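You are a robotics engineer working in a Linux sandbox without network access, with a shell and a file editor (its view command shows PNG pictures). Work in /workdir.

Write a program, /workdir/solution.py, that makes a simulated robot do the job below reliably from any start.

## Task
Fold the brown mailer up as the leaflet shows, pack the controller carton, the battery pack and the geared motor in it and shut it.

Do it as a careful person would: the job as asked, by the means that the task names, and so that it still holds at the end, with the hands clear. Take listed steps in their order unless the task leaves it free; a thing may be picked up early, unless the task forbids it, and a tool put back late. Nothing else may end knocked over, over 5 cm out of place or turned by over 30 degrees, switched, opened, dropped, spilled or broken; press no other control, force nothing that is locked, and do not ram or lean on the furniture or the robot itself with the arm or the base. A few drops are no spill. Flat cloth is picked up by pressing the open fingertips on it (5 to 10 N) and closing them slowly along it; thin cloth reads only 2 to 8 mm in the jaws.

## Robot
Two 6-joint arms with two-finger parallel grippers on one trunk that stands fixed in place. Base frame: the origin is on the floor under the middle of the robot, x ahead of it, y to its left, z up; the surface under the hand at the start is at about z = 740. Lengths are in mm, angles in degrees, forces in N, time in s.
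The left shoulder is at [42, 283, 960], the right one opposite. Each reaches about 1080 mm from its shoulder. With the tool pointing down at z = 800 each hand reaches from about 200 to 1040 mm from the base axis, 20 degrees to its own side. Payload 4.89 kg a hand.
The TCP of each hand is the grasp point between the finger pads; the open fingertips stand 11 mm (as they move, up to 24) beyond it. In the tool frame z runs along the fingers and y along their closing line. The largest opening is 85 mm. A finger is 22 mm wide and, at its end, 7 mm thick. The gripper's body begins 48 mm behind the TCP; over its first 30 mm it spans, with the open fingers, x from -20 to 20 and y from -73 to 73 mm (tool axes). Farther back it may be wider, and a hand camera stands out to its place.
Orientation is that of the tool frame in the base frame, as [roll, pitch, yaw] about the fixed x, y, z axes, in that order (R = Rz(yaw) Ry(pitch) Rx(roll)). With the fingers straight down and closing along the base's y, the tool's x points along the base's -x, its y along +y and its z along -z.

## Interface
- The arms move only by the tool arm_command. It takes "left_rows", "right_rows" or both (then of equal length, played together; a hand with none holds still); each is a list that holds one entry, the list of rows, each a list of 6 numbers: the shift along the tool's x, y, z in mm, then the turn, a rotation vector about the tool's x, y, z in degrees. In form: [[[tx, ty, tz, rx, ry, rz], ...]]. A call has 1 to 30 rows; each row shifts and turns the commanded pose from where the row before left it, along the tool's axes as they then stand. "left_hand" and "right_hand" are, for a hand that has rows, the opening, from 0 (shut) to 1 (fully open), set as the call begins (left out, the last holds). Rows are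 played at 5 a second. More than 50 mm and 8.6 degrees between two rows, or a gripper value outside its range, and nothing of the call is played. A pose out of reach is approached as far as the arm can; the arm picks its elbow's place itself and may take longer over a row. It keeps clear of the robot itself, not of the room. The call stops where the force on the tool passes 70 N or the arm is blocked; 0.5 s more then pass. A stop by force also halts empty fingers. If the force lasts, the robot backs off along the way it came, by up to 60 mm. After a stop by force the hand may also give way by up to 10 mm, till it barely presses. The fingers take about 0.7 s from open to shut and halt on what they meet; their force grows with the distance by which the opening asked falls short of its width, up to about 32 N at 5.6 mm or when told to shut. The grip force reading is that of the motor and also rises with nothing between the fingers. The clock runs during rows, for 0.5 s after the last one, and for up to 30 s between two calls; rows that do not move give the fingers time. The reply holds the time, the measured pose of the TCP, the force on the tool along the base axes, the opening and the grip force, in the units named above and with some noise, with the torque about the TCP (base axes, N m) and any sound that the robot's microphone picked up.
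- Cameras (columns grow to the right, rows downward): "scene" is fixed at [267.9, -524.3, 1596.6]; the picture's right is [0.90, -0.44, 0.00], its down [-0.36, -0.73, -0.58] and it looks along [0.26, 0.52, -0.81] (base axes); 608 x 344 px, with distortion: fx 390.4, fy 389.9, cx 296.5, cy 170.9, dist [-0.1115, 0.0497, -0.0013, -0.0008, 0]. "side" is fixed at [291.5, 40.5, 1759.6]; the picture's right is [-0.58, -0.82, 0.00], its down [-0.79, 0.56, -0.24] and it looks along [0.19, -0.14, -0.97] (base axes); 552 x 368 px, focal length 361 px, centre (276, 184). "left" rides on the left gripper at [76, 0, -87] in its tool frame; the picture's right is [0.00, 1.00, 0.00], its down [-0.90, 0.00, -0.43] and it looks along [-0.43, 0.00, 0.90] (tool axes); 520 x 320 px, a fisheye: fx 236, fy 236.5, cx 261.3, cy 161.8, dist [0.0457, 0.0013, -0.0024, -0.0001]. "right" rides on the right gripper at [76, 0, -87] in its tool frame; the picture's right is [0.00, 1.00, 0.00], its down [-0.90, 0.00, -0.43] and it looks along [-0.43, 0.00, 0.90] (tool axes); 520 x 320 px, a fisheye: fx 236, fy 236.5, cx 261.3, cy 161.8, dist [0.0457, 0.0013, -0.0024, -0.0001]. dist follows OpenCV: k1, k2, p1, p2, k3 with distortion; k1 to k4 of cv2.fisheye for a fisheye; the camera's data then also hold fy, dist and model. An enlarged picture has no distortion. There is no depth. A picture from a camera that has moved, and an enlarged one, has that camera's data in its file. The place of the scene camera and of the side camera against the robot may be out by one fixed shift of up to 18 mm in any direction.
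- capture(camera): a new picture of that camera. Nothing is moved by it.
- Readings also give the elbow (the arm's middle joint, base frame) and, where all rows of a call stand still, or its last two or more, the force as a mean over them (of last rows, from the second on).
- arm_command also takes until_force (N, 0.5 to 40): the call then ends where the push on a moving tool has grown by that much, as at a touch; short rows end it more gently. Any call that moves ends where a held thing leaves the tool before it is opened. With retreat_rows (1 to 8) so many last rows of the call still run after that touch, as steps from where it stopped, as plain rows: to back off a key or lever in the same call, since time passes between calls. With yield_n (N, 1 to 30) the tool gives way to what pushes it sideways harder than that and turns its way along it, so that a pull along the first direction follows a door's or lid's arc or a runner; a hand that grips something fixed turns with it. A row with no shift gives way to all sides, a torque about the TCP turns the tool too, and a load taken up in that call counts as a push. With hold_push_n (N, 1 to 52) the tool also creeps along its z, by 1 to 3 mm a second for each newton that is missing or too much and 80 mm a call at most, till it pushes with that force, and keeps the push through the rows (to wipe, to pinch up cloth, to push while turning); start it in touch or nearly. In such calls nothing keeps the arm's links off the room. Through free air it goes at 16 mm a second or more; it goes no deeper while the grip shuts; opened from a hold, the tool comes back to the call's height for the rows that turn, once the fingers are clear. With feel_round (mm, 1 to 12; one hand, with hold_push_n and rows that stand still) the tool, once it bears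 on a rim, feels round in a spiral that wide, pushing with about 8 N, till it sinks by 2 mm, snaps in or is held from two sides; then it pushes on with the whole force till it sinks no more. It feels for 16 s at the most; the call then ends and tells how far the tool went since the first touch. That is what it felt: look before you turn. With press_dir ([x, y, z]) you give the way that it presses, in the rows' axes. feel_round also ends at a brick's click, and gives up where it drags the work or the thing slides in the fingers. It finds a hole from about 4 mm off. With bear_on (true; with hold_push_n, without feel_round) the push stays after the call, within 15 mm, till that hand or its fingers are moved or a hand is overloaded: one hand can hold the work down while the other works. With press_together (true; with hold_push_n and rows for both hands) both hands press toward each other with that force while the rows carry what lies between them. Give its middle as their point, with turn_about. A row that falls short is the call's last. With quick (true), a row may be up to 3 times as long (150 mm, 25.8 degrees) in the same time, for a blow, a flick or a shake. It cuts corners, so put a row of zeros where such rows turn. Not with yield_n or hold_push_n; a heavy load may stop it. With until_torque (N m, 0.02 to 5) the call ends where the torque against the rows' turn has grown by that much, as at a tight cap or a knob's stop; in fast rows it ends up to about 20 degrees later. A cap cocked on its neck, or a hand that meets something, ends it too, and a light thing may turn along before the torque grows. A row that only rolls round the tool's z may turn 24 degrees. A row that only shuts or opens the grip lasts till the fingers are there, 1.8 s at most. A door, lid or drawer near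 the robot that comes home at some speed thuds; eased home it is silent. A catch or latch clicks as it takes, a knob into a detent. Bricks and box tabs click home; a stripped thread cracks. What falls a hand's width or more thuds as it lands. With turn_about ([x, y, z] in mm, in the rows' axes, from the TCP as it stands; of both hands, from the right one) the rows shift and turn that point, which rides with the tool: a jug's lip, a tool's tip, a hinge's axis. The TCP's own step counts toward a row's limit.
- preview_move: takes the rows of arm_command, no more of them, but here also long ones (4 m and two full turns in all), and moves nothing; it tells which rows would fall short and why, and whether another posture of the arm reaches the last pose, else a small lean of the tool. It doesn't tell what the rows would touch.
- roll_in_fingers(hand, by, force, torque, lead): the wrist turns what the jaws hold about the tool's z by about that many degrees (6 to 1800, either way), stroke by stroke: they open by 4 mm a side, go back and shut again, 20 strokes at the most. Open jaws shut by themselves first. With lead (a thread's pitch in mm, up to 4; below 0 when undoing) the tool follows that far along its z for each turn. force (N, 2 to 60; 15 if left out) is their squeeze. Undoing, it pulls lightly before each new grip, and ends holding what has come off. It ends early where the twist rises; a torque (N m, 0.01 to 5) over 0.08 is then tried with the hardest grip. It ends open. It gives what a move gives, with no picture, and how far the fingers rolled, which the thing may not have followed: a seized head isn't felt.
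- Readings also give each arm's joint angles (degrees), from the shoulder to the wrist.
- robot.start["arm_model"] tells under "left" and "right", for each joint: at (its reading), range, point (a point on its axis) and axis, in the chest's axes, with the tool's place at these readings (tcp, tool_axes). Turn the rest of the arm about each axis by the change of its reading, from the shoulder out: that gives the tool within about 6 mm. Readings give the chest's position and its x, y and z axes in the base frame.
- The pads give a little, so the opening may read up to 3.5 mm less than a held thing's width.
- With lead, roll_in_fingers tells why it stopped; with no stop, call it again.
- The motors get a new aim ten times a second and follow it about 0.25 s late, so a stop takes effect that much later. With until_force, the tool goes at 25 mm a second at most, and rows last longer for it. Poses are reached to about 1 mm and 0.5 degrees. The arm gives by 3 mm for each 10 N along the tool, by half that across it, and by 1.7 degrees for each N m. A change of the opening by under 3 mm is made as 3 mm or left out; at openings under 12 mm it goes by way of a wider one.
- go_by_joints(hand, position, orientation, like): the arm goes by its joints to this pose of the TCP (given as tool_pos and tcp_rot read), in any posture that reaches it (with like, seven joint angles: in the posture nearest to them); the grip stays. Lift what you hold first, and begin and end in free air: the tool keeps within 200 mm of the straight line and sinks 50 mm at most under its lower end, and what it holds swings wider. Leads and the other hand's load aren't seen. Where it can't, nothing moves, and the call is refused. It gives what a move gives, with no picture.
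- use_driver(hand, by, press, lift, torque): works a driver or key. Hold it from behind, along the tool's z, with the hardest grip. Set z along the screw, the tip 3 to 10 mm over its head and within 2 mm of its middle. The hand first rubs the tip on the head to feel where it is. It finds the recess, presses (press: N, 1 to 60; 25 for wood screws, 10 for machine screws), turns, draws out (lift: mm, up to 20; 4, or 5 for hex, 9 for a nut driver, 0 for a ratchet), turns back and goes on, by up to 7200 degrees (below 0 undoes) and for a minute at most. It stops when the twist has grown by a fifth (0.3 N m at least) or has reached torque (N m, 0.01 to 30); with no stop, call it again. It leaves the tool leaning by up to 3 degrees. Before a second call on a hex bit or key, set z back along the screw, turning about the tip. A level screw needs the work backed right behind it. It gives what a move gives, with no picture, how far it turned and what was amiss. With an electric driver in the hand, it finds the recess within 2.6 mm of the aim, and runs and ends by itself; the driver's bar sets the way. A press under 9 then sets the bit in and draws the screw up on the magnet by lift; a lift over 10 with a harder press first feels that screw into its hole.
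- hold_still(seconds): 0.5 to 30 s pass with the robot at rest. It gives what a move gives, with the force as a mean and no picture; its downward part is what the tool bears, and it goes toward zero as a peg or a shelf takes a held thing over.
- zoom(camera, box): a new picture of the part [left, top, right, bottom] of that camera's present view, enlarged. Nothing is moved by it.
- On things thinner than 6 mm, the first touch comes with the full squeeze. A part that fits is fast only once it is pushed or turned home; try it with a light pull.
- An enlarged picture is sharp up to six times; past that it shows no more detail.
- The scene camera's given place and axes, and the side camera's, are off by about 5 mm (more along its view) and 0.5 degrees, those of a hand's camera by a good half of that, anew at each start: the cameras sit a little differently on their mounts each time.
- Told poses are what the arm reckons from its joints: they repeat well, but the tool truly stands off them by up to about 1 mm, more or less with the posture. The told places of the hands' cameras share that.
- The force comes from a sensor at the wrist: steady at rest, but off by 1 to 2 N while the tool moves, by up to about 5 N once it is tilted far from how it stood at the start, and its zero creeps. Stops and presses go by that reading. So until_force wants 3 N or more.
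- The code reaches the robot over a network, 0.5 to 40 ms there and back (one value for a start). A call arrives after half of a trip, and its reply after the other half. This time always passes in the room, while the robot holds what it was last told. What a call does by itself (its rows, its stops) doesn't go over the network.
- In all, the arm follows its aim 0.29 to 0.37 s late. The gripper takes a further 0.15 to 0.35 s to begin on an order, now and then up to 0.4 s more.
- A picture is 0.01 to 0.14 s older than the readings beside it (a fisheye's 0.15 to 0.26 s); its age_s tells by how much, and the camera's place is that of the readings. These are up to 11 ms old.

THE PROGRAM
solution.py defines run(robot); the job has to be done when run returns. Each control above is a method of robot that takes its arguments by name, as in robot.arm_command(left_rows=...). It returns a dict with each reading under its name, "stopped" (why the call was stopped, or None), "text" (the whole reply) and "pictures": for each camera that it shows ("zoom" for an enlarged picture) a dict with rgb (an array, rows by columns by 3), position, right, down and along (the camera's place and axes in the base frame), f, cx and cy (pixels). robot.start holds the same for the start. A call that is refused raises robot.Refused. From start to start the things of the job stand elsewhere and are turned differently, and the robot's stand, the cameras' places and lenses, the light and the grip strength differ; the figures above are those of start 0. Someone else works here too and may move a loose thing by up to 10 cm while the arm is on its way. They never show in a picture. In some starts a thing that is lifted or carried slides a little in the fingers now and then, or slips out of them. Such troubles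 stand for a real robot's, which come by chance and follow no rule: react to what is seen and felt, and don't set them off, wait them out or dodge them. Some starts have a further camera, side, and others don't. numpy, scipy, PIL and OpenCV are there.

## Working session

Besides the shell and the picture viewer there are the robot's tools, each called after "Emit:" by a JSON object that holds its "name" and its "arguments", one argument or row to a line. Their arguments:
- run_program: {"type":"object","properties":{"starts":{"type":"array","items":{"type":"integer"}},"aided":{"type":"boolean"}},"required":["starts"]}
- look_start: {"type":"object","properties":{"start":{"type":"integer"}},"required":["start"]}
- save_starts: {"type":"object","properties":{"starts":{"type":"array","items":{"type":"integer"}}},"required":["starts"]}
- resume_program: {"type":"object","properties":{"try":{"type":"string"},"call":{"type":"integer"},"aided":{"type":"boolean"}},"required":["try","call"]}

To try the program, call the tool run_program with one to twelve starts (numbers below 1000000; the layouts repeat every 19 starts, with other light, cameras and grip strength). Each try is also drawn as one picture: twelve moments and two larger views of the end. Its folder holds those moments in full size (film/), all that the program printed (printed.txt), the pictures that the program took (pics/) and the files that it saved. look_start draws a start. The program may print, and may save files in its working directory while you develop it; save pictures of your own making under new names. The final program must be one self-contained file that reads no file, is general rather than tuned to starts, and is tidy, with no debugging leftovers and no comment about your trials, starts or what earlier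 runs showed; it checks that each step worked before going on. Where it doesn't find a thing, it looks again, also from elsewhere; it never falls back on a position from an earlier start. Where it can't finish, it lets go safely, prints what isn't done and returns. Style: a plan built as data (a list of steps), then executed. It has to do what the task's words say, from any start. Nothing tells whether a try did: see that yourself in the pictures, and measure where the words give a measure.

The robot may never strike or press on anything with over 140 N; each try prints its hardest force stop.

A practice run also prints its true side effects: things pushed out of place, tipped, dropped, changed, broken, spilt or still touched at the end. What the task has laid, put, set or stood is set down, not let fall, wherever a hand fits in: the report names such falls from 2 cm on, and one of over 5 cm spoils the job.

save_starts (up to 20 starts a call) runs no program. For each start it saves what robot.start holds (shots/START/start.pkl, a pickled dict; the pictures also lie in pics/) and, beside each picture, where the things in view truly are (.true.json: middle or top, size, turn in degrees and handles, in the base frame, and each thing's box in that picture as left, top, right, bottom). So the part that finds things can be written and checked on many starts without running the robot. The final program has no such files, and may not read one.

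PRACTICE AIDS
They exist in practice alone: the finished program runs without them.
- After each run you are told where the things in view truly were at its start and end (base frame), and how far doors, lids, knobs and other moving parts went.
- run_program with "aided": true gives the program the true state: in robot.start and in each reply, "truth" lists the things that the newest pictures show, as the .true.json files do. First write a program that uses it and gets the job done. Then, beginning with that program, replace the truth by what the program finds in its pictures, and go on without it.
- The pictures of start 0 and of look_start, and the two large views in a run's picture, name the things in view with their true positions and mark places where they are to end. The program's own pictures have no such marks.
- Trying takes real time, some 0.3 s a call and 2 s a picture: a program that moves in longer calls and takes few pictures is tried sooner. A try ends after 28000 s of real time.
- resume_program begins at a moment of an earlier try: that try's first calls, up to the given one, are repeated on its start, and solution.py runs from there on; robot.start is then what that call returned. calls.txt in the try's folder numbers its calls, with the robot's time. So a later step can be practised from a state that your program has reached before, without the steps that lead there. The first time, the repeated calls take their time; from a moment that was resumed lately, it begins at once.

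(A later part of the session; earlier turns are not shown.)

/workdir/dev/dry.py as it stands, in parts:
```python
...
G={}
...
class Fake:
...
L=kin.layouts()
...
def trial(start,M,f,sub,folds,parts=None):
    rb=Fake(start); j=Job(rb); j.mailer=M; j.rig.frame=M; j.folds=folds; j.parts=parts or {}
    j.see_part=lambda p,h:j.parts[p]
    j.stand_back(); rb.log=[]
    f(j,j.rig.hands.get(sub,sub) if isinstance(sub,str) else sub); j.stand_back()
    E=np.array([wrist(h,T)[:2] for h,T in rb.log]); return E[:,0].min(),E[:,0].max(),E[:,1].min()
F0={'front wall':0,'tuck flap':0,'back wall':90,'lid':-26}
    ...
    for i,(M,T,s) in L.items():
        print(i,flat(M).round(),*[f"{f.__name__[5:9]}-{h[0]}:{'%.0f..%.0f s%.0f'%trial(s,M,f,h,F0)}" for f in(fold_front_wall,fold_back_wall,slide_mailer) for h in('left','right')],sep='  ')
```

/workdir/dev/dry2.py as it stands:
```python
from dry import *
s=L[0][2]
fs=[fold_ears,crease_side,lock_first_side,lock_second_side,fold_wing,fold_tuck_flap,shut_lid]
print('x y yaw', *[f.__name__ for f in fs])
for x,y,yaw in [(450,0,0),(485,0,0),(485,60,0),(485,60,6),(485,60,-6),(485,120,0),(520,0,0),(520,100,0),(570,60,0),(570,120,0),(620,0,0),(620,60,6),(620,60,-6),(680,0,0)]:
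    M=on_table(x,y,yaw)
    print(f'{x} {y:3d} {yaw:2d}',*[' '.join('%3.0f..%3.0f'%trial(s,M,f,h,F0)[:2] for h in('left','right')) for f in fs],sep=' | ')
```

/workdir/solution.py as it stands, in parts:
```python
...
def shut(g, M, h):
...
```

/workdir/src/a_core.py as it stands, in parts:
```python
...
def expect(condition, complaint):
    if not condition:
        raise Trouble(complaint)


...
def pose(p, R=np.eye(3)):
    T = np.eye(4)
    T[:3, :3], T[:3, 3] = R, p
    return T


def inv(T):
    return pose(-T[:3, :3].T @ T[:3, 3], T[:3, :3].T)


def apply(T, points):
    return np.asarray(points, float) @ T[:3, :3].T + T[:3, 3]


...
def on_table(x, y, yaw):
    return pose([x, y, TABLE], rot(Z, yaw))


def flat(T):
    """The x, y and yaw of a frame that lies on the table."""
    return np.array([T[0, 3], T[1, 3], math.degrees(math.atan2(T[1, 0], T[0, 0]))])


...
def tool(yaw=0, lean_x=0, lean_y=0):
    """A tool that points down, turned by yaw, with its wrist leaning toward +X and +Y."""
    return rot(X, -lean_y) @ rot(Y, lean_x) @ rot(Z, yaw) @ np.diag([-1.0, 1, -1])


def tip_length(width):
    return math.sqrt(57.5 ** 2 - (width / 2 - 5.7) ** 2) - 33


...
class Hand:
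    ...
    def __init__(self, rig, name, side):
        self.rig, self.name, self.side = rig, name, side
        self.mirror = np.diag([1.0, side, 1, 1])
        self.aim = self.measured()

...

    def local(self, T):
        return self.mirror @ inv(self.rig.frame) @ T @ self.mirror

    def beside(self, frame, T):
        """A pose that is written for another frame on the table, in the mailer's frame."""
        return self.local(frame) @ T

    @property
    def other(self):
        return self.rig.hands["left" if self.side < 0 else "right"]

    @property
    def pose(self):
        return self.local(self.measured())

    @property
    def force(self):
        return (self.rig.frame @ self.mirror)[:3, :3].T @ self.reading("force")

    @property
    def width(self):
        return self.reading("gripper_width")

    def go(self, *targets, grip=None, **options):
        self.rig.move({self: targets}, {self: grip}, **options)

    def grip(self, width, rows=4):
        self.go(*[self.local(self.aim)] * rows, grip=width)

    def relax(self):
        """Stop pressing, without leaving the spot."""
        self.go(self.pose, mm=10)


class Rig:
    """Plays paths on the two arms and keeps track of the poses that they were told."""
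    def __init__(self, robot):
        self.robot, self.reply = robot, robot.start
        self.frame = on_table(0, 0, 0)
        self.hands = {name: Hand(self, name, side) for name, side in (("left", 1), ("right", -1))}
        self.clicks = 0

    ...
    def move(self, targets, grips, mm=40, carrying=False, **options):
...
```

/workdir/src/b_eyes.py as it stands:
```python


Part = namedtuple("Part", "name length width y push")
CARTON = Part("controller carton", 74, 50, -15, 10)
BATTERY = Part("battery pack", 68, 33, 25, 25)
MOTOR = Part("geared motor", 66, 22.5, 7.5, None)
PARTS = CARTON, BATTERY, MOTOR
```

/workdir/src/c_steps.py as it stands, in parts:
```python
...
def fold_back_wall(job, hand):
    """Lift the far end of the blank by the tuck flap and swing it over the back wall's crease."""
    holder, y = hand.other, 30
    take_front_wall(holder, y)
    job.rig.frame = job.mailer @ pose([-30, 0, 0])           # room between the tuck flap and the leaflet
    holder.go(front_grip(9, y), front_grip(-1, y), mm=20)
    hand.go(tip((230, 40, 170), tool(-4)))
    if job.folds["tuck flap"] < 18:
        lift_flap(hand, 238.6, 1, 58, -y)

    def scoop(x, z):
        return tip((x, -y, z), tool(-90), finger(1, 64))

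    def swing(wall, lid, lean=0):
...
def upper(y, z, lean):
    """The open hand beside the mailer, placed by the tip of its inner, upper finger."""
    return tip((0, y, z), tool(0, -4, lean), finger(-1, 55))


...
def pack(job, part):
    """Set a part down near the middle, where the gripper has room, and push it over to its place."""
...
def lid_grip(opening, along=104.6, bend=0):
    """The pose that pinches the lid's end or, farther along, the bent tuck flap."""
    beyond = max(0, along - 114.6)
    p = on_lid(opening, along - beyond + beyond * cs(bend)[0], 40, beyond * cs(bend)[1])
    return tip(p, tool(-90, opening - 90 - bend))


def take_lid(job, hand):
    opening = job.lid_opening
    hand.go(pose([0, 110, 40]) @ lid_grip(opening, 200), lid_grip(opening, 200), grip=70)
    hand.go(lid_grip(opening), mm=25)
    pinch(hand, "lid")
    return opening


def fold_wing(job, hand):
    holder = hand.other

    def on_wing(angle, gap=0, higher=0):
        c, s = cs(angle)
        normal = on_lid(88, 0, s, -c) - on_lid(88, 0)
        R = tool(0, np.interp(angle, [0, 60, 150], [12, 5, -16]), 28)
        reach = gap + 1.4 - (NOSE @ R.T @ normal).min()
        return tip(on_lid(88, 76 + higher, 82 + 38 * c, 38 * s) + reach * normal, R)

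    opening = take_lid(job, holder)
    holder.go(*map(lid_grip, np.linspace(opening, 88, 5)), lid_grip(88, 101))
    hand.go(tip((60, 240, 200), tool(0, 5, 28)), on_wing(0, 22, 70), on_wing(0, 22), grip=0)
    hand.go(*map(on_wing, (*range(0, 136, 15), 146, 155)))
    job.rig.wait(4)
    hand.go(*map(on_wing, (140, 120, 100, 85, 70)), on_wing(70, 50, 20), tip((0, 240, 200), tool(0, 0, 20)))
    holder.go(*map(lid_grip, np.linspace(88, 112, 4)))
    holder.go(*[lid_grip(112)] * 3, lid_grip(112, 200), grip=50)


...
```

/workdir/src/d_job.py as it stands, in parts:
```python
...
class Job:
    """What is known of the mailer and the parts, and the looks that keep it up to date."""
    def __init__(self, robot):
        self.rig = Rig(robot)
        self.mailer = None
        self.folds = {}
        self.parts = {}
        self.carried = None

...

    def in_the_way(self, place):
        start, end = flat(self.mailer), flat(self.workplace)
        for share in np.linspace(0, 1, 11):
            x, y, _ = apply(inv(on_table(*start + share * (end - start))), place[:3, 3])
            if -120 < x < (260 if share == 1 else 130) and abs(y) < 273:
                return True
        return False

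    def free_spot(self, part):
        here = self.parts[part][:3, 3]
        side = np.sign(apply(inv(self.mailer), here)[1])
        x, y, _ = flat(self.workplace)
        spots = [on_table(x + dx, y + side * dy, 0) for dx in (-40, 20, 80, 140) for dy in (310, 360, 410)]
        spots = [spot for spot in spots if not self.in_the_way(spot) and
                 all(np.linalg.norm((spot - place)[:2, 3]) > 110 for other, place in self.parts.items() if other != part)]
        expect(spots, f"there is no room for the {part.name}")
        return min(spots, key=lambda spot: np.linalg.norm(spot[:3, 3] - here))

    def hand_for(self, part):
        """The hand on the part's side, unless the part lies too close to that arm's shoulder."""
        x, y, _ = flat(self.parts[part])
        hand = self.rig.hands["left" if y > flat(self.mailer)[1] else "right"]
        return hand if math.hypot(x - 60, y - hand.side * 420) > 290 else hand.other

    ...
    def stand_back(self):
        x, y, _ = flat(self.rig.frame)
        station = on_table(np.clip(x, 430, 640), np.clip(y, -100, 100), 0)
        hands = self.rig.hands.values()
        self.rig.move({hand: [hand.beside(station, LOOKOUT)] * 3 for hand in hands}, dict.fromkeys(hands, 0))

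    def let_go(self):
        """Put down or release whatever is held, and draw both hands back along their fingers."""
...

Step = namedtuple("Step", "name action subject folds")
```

```bash
cd /workdir; python - <<'EOF'
s=open('src/c_steps.py').read()
s=s.replace('''    hand.go(pose([0, 110, 40]) @ lid_grip(opening, 200), lid_grip(opening, 200), grip=70)
    hand.go(lid_grip(opening), mm=25)
''','''    hand.go(pose([0, 100, 0]) @ lid_grip(opening, 135), grip=80)
    hand.go(lid_grip(opening, 135), lid_grip(opening), mm=25)
''')
s=s.replace('''    holder.go(*[lid_grip(112)] * 3, lid_grip(112, 200), grip=50)
''','''    holder.go(*[lid_grip(108)] * 3, lid_grip(108, 135), pose([0, 100, 0]) @ lid_grip(108, 135), grip=60)
''').replace("np.linspace(88, 112, 4)","np.linspace(88, 108, 4)")
open('src/c_steps.py','w').write(s)
EOF
cd dev; sed -i 's/^for x,y,yaw in .*/for x,y,yaw in [(380,0,0),(400,0,0),(400,60,6),(400,60,-6),(420,0,0),(420,60,6),(420,60,-6),(420,100,0),(420,0,15),(520,60,6),(520,100,0),(560,60,0),(560,0,0),(590,0,0),(590,30,0),(610,0,0)]:/' dry2.py; python dry2.py
```

```text
x y yaw fold_ears crease_side lock_first_side lock_second_side fold_wing fold_tuck_flap shut_lid
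380   0  0 | 116..156 116..156 | 116..154 116..154 | 116..154 116..154 | 116..154 116..154 |  81..141  81..141 |  81..143  81..143 |  90..143  90..143
400   0  0 | 116..152 116..152 | 116..151 116..151 | 116..151 116..151 | 116..151 116..151 |  78..139  78..139 |  78..141  78..141 |  87..141  87..141
400  60  6 | 113..159 113..144 | 113..157 113..154 | 113..157 110..143 | 113..157 113..148 |  66..146  87..131 |  87..135  66..148 |  95..135  77..148
400  60 -6 | 113..149 113..155 | 113..145 113..155 | 113..146 113..155 | 113..146 113..155 |  75..142  81..136 |  81..137  75..142 |  92..139  82..142
420   0  0 | 116..149 116..149 | 116..148 116..148 | 116..148 116..148 | 116..148 116..148 |  74..137  74..137 |  74..138  74..138 |  84..138  84..138
420  60  6 | 113..156 113..141 | 113..154 113..151 | 113..154 107..140 | 113..154 113..146 |  62..144  84..129 |  84..133  62..145 |  92..134  74..145
420  60 -6 | 113..146 113..153 | 113..142 113..152 | 113..143 112..152 | 113..143 113..152 |  71..139  77..134 |  77..134  71..140 |  89..137  79..140
420 100  0 | 111..152 111..145 | 111..147 111..152 | 111..148 105..145 | 111..148 111..145 |  60..144  84..128 |  84..138  60..145 |  94..140  71..145
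420   0 15 | 116..163 116..136 | 116..163 116..147 | 116..163 110..134 | 116..162 116..143 |  65..141  84..131 |  84..131  65..143 |  90..131  80..143
520  60  6 | 102..140 102..129 | 102..139 102..137 | 102..139  92..125 | 102..139 102..131 |  35..130  64..116 |  64..121  35..131 |  76..124  56..131
520 100  0 | 100..136 100..131 | 100..133 100..137 | 100..133  90..130 | 100..133 100..130 |  33..130  64..115 |  64..126  33..130 |  78..130  52..130
560  60  0 |  97..129  97..126 |  97..126  97..129 |  97..126  89..125 |  97..126  97..125 |  26..122  49..113 |  49..116  26..122 |  67..121  50..122
560   0  0 | 100..127 100..127 | 100..126 100..126 |  95..126  95..126 | 100..126 100..126 |  40..118  40..118 |  40..119  40..119 |  59..119  59..119
590   0  0 |  95..122  95..122 |  95..121  95..121 |  89..121  89..121 |  95..121  95..121 |  27..114  27..114 |  27..114  27..114 |  52..114  52..114
590  30  0 |  94..123  94..122 |  94..122  94..123 |  92..122  86..121 |  94..122  94..121 |  18..116  34..111 |  34..112  18..116 |  56..114  47..116
610   0  0 |  92..119  92..119 |  92..118  92..118 |  86..118  86..118 |  92..118  92..118 |  13..111  13..111 |  13..111  13..111 |  47..111  47..111
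```

```bash
cd /workdir; python - <<'EOF'
s=open('src/c_steps.py').read()
s=s.replace('''    job.rig.frame = job.mailer @ pose([-30, 0, 0])           # room between the tuck flap and the leaflet
''','''    job.rig.frame = job.drawn_back
''')
open('src/c_steps.py','w').write(s)
s=open('src/d_job.py').read()
a=s.index('    @property\n    def workplace'); b=s.index('    def in_the_way')
s=s[:a]+'''    @property
    def table_front(self):
        """The table reaches at least this near to the robot, as the flat blank lay on it."""
        return apply(self.blank, [(x, y, 0) for x, y in ((-121, 112), (-121, -112), (-54, 227), (-54, -227))])[:, 0].min()

    @property
    def drawn_back(self):
        """Where the blank's far end is clear of what stands behind it, and within reach."""
        x, y, yaw = flat(self.blank)
        return on_table(x - np.clip((x - 330) / 4, 28, 80), y - np.clip(0.15 * y, -40, 40), yaw)

    @property
    def workplace(self):
        """The nearest place where both hands reach all round the mailer."""
        x, y, _ = flat(self.drawn_back)
        x = max(np.clip(x, 440, 540), self.table_front + 55)
        leeway = np.clip(1.1 * (610 - x), 20, 90)
        return on_table(x, np.clip(y, -leeway, leeway), 0)

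'''+s[b:]
s=s.replace("        self.mailer = None\n","        self.blank = self.mailer = None\n")
s=s.replace('''        spots = [spot for spot in spots if not self.in_the_way(spot) and
''','''        spots = [spot for spot in spots if not self.in_the_way(spot) and abs(spot[1, 3] - self.blank[1, 3]) < 520 and
''')
s=s[:s.index('Step = namedtuple')].rstrip()+'''

    def survey(self):
        for hand in self.rig.hands.values():
            pass

    def subject(self, name):
        """The hand that a step names. "either" is the one that has more room at the mailer's front."""
        if name == "either":
            _, y, yaw = flat(self.mailer)
            name = "left" if yaw + 0.05 * y > 0 else "right"
        return self.rig.hands.get(name, name)

    def carry_out(self, step):
        for _ in range(3):
            try:
                step.action(self, self.subject(step.subject))
                self.stand_back()
                self.see_mailer(step.folds)
                for fold, (low, high) in step.folds.items():
                    expect(low <= self.folds[fold] <= high, f"the {fold} stands at {self.folds[fold]:.0f} degrees")
                return True
            except Trouble as trouble:
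                print(f"{step.name}: {trouble}")
                self.let_go()
                self.stand_back()
                self.see_mailer(step.folds)
        return False


Step = namedtuple("Step", "name action subject folds")
UP, IN = (58, 100), (55, 125)
PLAN = [
    Step("fold the front wall up", fold_front_wall, "either", {"front wall": UP}),
    Step("fold the back wall up", fold_back_wall, "either", {"back wall": UP}),
    Step("clear the way", make_room, None, {}),
    Step("slide the mailer between the hands", slide_mailer, "either", {}),
    Step("fold the right ears in", fold_ears, "right", {"right back ear": IN, "right front ear": IN}),
    Step("fold the left ears in", fold_ears, "left", {"left back ear": IN, "left front ear": IN}),
    Step("crease the left side", crease_side, "left", {"left outer wall": (20, 60)}),
    Step("lock the left side wall", lock_first_side, "left", {"left outer wall": (80, 100)}),
    Step("lock the right side wall", lock_second_side, "right", {"right outer wall": (80, 100)}),
    Step("pack the controller carton", pack, CARTON, {}),
    Step("pack the battery pack", pack, BATTERY, {}),
    Step("pack the geared motor", pack, MOTOR, {}),
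    Step("fold the left wing in", fold_wing, "left", {"left lid wing": IN}),
    Step("fold the right wing in", fold_wing, "right", {"right lid wing": IN}),
    Step("fold the tuck flap", fold_tuck_flap, "left", {"tuck flap": (35, 75)}),
    Step("shut the lid", shut_lid, "left", {"lid": (82, 100)}),
]


def run(robot):
    job = Job(robot)
    job.survey()
    for number, step in enumerate(PLAN):
        if not job.carry_out(step):
            print("Not done:", ", ".join(step.name for step in PLAN[number:]))
            return
    print("The mailer is packed and shut.")
'''
open('src/d_job.py','w').write(s)
EOF
cat > dev/shim_log.py <<'EOF'


# ======================= dev: logging
import sys, pickle, time as _time
np.set_printoptions(precision=1, suppress=True, linewidth=200)
_log = open("log.txt", "w"); _T = {}; _looks = []
def log(*a): print(*a, file=_log, flush=True)
def _truth(r):
    T = {t["name"].replace("brown mailer ", ""): t for t in r.get("truth", [])}
    if T:
        _T.update(T); ex = _frame()[:3, 0] if "brown mailer" in _T else X
        def slope(names, sg):
            v = [np.array(T[n]["axis"]) for n in names if n in T]; v = [x * np.sign(x[2]) for x in v if abs(x[2]) > .2]
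            return float(np.mean([math.degrees(math.atan2(x[2], sg * x @ ex)) for x in v])) if v else None
        for w, sg in (("back", 1), ("front", -1)):
            b = slope([f"left {w} ear", f"right {w} ear"], sg)
            if b is not None and w + " wall" not in T: _T[w + " wall"] = {"now": b}
        b = slope(["left lid wing", "right lid wing"], 1)
        if b is not None and "lid" not in T and "back wall" in _T: _T["lid"] = {"now": b - _T["back wall"]["now"]}
    return T
def _frame():
    m = _T["brown mailer"]; return on_table(*m["centre"][:2], (m["yaw"] + 90 + 90) % 180 - 90)
def _angles(): return {n: t["now"] for n, t in _T.items() if "now" in t}
def _brief(a): return " ".join(f"{''.join(w[0] for w in n.split())}={v:.0f}" for n, v in sorted(a.items()) if abs(v) >= 2)
_play = Rig.play
def _logged(self, paths, grips, options):
    _play(self, paths, grips, options); r = self.reply; T = _truth(r); f = sys._getframe(1)
    while f.f_code.co_name in ("move", "go", "grip", "relax", "pinch", "carry"): f = f.f_back
    self.n = getattr(self, "n", 0) + 1; o = f"{r['time']:.0f} {f.f_code.co_name}:{f.f_lineno}"
    for h in self.hands.values():
        if h in paths or np.linalg.norm(h.force) > 6:
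            p = apply(h.pose, (0, 0, tip_length(h.width))); e = (h.pose - h.local(h.aim))[:3, 3]
            o += " %s(%.0f,%.0f,%.0f)" % (h.name[0].upper() if h in paths else h.name[0], *p) + (" e%.0f,%.0f,%.0f" % tuple(e) if np.abs(e).max() > 1.5 else "")
            o += (" F%.0f,%.0f,%.0f" % tuple(h.force) if np.abs(h.force).max() > 3 else "") + f" w{h.width:.1f}"
    if T and "brown mailer" in _T:
        a = {n: v for n, v in _angles().items() if abs(v - _logged.last.get(n, 0)) >= 2}; _logged.last.update(a)
        o += " | " + " ".join(f"{''.join(w[0] for w in n.split())}={v:.0f}" for n, v in sorted(a.items()))
        d = flat(inv(self.frame) @ _frame())
        if np.abs(d).max() > 1.6 or _T["brown mailer"]["tilt"] > 1: o += " @%.0f,%.0f,%.0f t%d" % (*d, _T["brown mailer"]["tilt"])
    extra = [x[:150] for x in r["text"].split("\n") if not x.startswith(("left_", "right_", "chest", "time"))]
    log(o, *extra)
_logged.last = {}
Rig.play = _logged
_carry_out = Job.carry_out
def _co(self, step):
    log("==", step.name); return _carry_out(self, step)
Job.carry_out = _co
_print = print
def print(*a, **k):
    _print(*a, **k)
    if not k: log("!!", *a)
def _keep(tag, pics, job, **more):
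    _looks.append(dict(tag=tag, truth=dict(_T), pics=[dict(p, rgb=cv2.imencode(".png", p["rgb"])[1]) for p in pics], **more))
    pickle.dump(_looks, open("looks.pkl", "wb"))
EOF
cat > dev/shim_truth.py <<'EOF'


# ======================= dev: truth in place of the eyes
def _shots(job, names):
    out = []
    for n in names:
        r = job.rig.robot.capture(camera=n); _truth(r); out.append(dict(r["pictures"][n], name=n))
    return out
def _adopt(job):
    job.mailer = job.rig.frame = _frame(); job.folds.update(_angles())
    for p in PARTS:
        if p.name in _T: t = _T[p.name]; job.parts[p] = on_table(*t["centre"][:2], (t["yaw"] + 90) % 180 - 90)
def _survey(job):
    _truth(job.rig.reply); hands = job.rig.hands.values()
    job.folds = {n: 0 for n in ("front wall", "back wall", "lid", "tuck flap")}
    _keep("start", [dict(p, name=n) for n, p in job.rig.reply["pictures"].items()], job)
    job.rig.move({h: [pose([430, 190, 470], tool())] * 3 for h in hands}, dict.fromkeys(hands, 0))
    _keep("survey", _shots(job, ("left", "right")), job); _shots(job, ("scene",)); _adopt(job)
    job.stand_back(); _see(job, {}); job.blank = job.mailer
def _see(job, folds):
    _keep("mailer", _shots(job, ("left", "right")), job, folds=folds); _adopt(job)
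    log("   seen", flat(job.mailer), _brief(job.folds))
def _see_part(job, part, hand):
    _keep("part", _shots(job, (hand.name,)), job, part=part.name)
    t = _T[part.name]; job.parts[part] = on_table(*t["centre"][:2], (t["yaw"] + 90) % 180 - 90)
    log("   part", part.name, flat(inv(job.mailer) @ job.parts[part]), t["centre"][2], t["tilt"]); return job.parts[part]
Job.survey, Job.see_mailer, Job.see_part = _survey, _see, _see_part
EOF
cat > dev/build.sh <<'EOF'
#!/bin/bash
# build.sh [shim ...]
cd /workdir; cat src/a_core.py src/b_eyes.py src/c_steps.py src/d_job.py > solution.py
for s in "$@"; do cat dev/$s.py >> solution.py; done
python -m py_compile solution.py
EOF
chmod +x dev/build.sh; dev/build.sh shim_log shim_truth
cat > dev/dry3.py <<'EOF'
from dry import *
for i,(M,T,s) in L.items():
    j=Job(Fake(s)); j.blank=j.mailer=M; h=j.subject('either').name
    G['Job'].blank=M; G['Job'].__init__.__defaults__
    def wrapf(f):
        def g(jj,sub): jj.blank=M; f(jj,sub)
        return g
    o=['%.0f..%.0f'%trial(s,M,wrapf(f),h,F0)[:2] for f in(fold_front_wall,fold_back_wall)]
    j.mailer=j.drawn_back; j.parts={p:on_table(*T[p.name]['centre'][:2],(T[p.name]['yaw']+90)%180-90) for p in PARTS}
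    for p in PARTS:
        if j.in_the_way(j.parts[p]):
            try:
                sp=j.free_spot(p); o.append(f"{p.name[:4]}{flat(j.parts[p])[:2].round()}{j.hand_for(p).name[0]}->{flat(sp)[:2].round()}"); j.parts[p]=sp
            except Exception as e: o.append(p.name+' NO ROOM')
    j.mailer=j.workplace
    for p in PARTS:
        hh=j.hand_for(p); o.append('%s%s:%.0f..%.0f'%(p.name[0],hh.name[0],*trial(s,j.workplace,lambda jj,q:(setattr(jj,'blank',M),pack(jj,q)),p,F0,dict(j.parts))[:2]))
    print(i,h[0],flat(j.workplace)[:2].round(),*o)
EOF
cd dev; python dry3.py
```

```text
0 r [440. -63.] 112..137 83..152 cr:106..142 bl:93..154 gl:90..139
1 l [440.  29.] 113..131 100..145 cr:96..145 bl:100..141 gr:37..115
2 l [512. -75.] 80..104 38..127 cr:87..133 bl:82..132 gl:42..122
3 l [440.  23.] 113..129 85..144 cr:96..146 bl:103..151 gl:101..145
4 l [463. -90.] 37..109 41..135 batt[558. 174.]l->[543. 220.] gear[470.  61.]l->[423. 220.] cr:106..140 bl:86..133 gl:84..138
5 r [440.  16.] 103..122 91..135 gear[611. 153.]l->[580. 326.] cr:97..153 bl:102..140 gl:100..142
6 l [440. -47.] 103..129 77..141 cont[ 661. -280.]r->[ 580. -357.] cr:103..143 bl:95..142 gl:93..138
7 r [440. -76.] 109..133 88..138 batt[577. 175.]l->[580. 234.] cr:107..142 bl:91..137 gl:89..142
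8 l [590.  22.] 68..100 19..109 batt[763. 278.]l->[550. 332.] cr:77..117 bl:83..124 gl:81..120
9 r [440. -90.] 98..130 89..126 gear[329. 126.]l->[400. 220.] cr:108..154 bl:89..138 gl:87..141
10 r [440.  90.] 90..134 67..149 cr:88..147 bl:94..143 gl:108..156
11 r [440.   9.] 105..123 83..134 cont[ 644. -244.]r->[ 580. -301.] gear[670. 229.]l->[580. 319.] cr:98..141 bl:101..154 gl:99..141
12 r [440. -90.] 105..135 102..131 cont[ 409. -372.]r->[ 400. -400.] cr:108..149 bl:89..154 gl:87..137
13 l [440. -48.] 103..130 86..143 gear[493. 209.]l->[580. 262.] cr:104..153 bl:95..142 gl:92..139
14 r [443.  42.] 91..114 80..128 cr:90..137 bl:104..142 gl:98..142
15 r [440. -84.] 111..139 81..149 cont[ 532. -337.]r->[ 520. -394.] cr:108..143 bl:90..139 gl:87..138
16 l [440.   3.] 115..139 93..155 batt[575. 194.]l->[460. 313.] cr:99..141 bl:101..138 gl:99..141
17 r [440.  26.] 109..133 89..146 batt[534. 185.]l->[520. 336.] cr:96..144 bl:103..142 gl:101..156
18 r [440.  19.] 112..136 76..151 cl:20..118 br:82..115 gl:100..145
```

Emit:
{"name": "run_program", "arguments": {
  "starts": [0],
  "aided": true
}}

```text
start 0: the program ran to its end; ended at 480 s after 259 calls; force stops 1, the hardest at 70 N; side effects: none; picture: runs/057_start0/film.png
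truly, at the start (base frame, mm): brown mailer middle [381.0, -74.0, 741.0], turned -90.0 degrees; controller carton middle [560.0, -345.0, 749.0], turned 126.0 degrees; brown mailer inside top [385.0, -74.0, 743.0], turned -90.0 degrees; battery pack middle [342.0, 295.0, 749.0], turned -75.0 degrees; geared motor middle [551.0, 264.0, 749.0], turned 178.0 degrees; brown mailer left inner wall middle [380.0, 124.0, 741.0], turned to 0.0 degrees (shut 90.0, open 0.0); brown mailer left back ear middle [471.0, 43.0, 741.0], turned to 0.0 degrees (shut 90.0, open 0.0); brown mailer left wall top middle [380.0, 88.0, 741.0], turned to 0.0 degrees (shut 90.0, open 0.0); brown mailer left lid wing middle [562.0, 34.0, 741.0], turned to 0.0 degrees (shut 90.0, open 0.0); brown mailer left outer wall middle [380.0, 52.0, 741.0], turned to -0.0 degrees (shut 90.0, open 0.0); brown mailer right lid wing middle [564.0, -178.0, 741.0], turned to 0.0 degrees (shut 90.0, open 0.0); leaflet middle [833.0, -64.0, 873.0], turned -90.0 degrees; brown mailer right back ear middle [472.0, -189.0, 741.0], turned to 0.0 degrees (shut 90.0, open 0.0); brown mailer left front ear middle [290.0, 42.0, 741.0], turned to -0.0 degrees (shut 90.0, open 0.0); brown mailer tuck flap middle [649.0, -72.0, 741.0], turned to -0.0 degrees (shut 90.0, open 0.0); brown mailer back wall middle [473.0, -73.0, 741.0], turned to -0.0 degrees (shut 90.0, open 0.0)
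truly, at the end (base frame, mm): brown mailer middle [402.0, -43.0, 741.0], turned -70.0 degrees; controller carton middle [560.0, -345.0, 749.0], turned 126.0 degrees; brown mailer inside top [405.0, -42.0, 743.0], turned -70.0 degrees; battery pack middle [342.0, 295.0, 749.0], turned -75.0 degrees; geared motor middle [551.0, 264.0, 749.0], turned 178.0 degrees; brown mailer left lid wing middle [495.0, 102.0, 833.0], turned to -0.5 degrees (shut 90.0, open 0.0); brown mailer tuck flap middle [596.0, 26.0, 883.0], turned to -0.6 degrees (shut 90.0, open 0.0); brown mailer left inner wall middle [367.0, 54.0, 811.0], turned to 62.6 degrees (shut 90.0, open 0.0); brown mailer lid middle [530.0, 2.0, 833.0], turned to -26.1 degrees (shut 90.0, open 0.0); brown mailer left wall top middle [357.0, 83.0, 796.0], turned to 44.9 degrees (shut 90.0, open 0.0); brown mailer left back ear middle [420.0, 56.0, 781.0], turned to 96.1 degrees (shut 90.0, open 0.0); brown mailer right lid wing middle [566.0, -98.0, 833.0], turned to 0.0 degrees (shut 90.0, open 0.0); brown mailer right front ear middle [396.0, -146.0, 777.0], turned to 79.2 degrees (shut 90.0, open 0.0); brown mailer right back ear middle [484.0, -120.0, 781.0], turned to 68.8 degrees (shut 90.0, open 0.0); brown mailer left outer wall middle [364.0, 64.0, 767.0], turned to 51.1 degrees (shut 90.0, open 0.0); brown mailer left front ear middle [334.0, 30.0, 777.0], turned to 86.1 degrees (shut 90.0, open 0.0)
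truly, parts that move: brown mailer left inner wall turns from 90 (shut) to 0 (open) degrees: 0 at the start, -0.1 to 110.1 on the way, 62.6 at the end; brown mailer left back ear turns from 90 (shut) to 0 (open) degrees: 0 at the start, -0.1 to 167.5 on the way, 96.1 at the end; brown mailer left wall top turns from 90 (shut) to 0 (open) degrees: 0 at the start, -0.1 to 97.6 on the way, 44.9 at the end; brown mailer left lid wing turns from 90 (shut) to 0 (open) degrees: 0 at the start, -0.6 to 0.1 on the way, -0.5 at the end; brown mailer left outer wall turns from 90 (shut) to 0 (open) degrees: -0 at the start, -0.1 to 90.3 on the way, 51.1 at the end; brown mailer right lid wing turns from 90 (shut) to 0 (open) degrees: 0 at the start, 0 to 0.1 on the way, 0 at the end; brown mailer right back ear turns from 90 (shut) to 0 (open) degrees: 0 at the start, -0.1 to 148.9 on the way, 68.8 at the end; brown mailer left front ear turns from 90 (shut) to 0 (open) degrees: -0 at the start, -3.4 to 149.4 on the way, 86.1 at the end
fold the front wall up: stopped in row 2 (left hand): the force on the tool passed its limit at 70 N (the readings are from after the stop); the commanded pose is now the measured one
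lock the left side wall: the side wall does not close over the ears
lock the left side wall: the side wall does not close over the ears
lock the left side wall: the side wall does not close over the ears
Not done: lock the left side wall, lock the right side wall, pack the controller carton, pack the battery pack, pack the geared motor, fold the left wing in, fold the right wing in, fold the tuck flap, shut the lid
```

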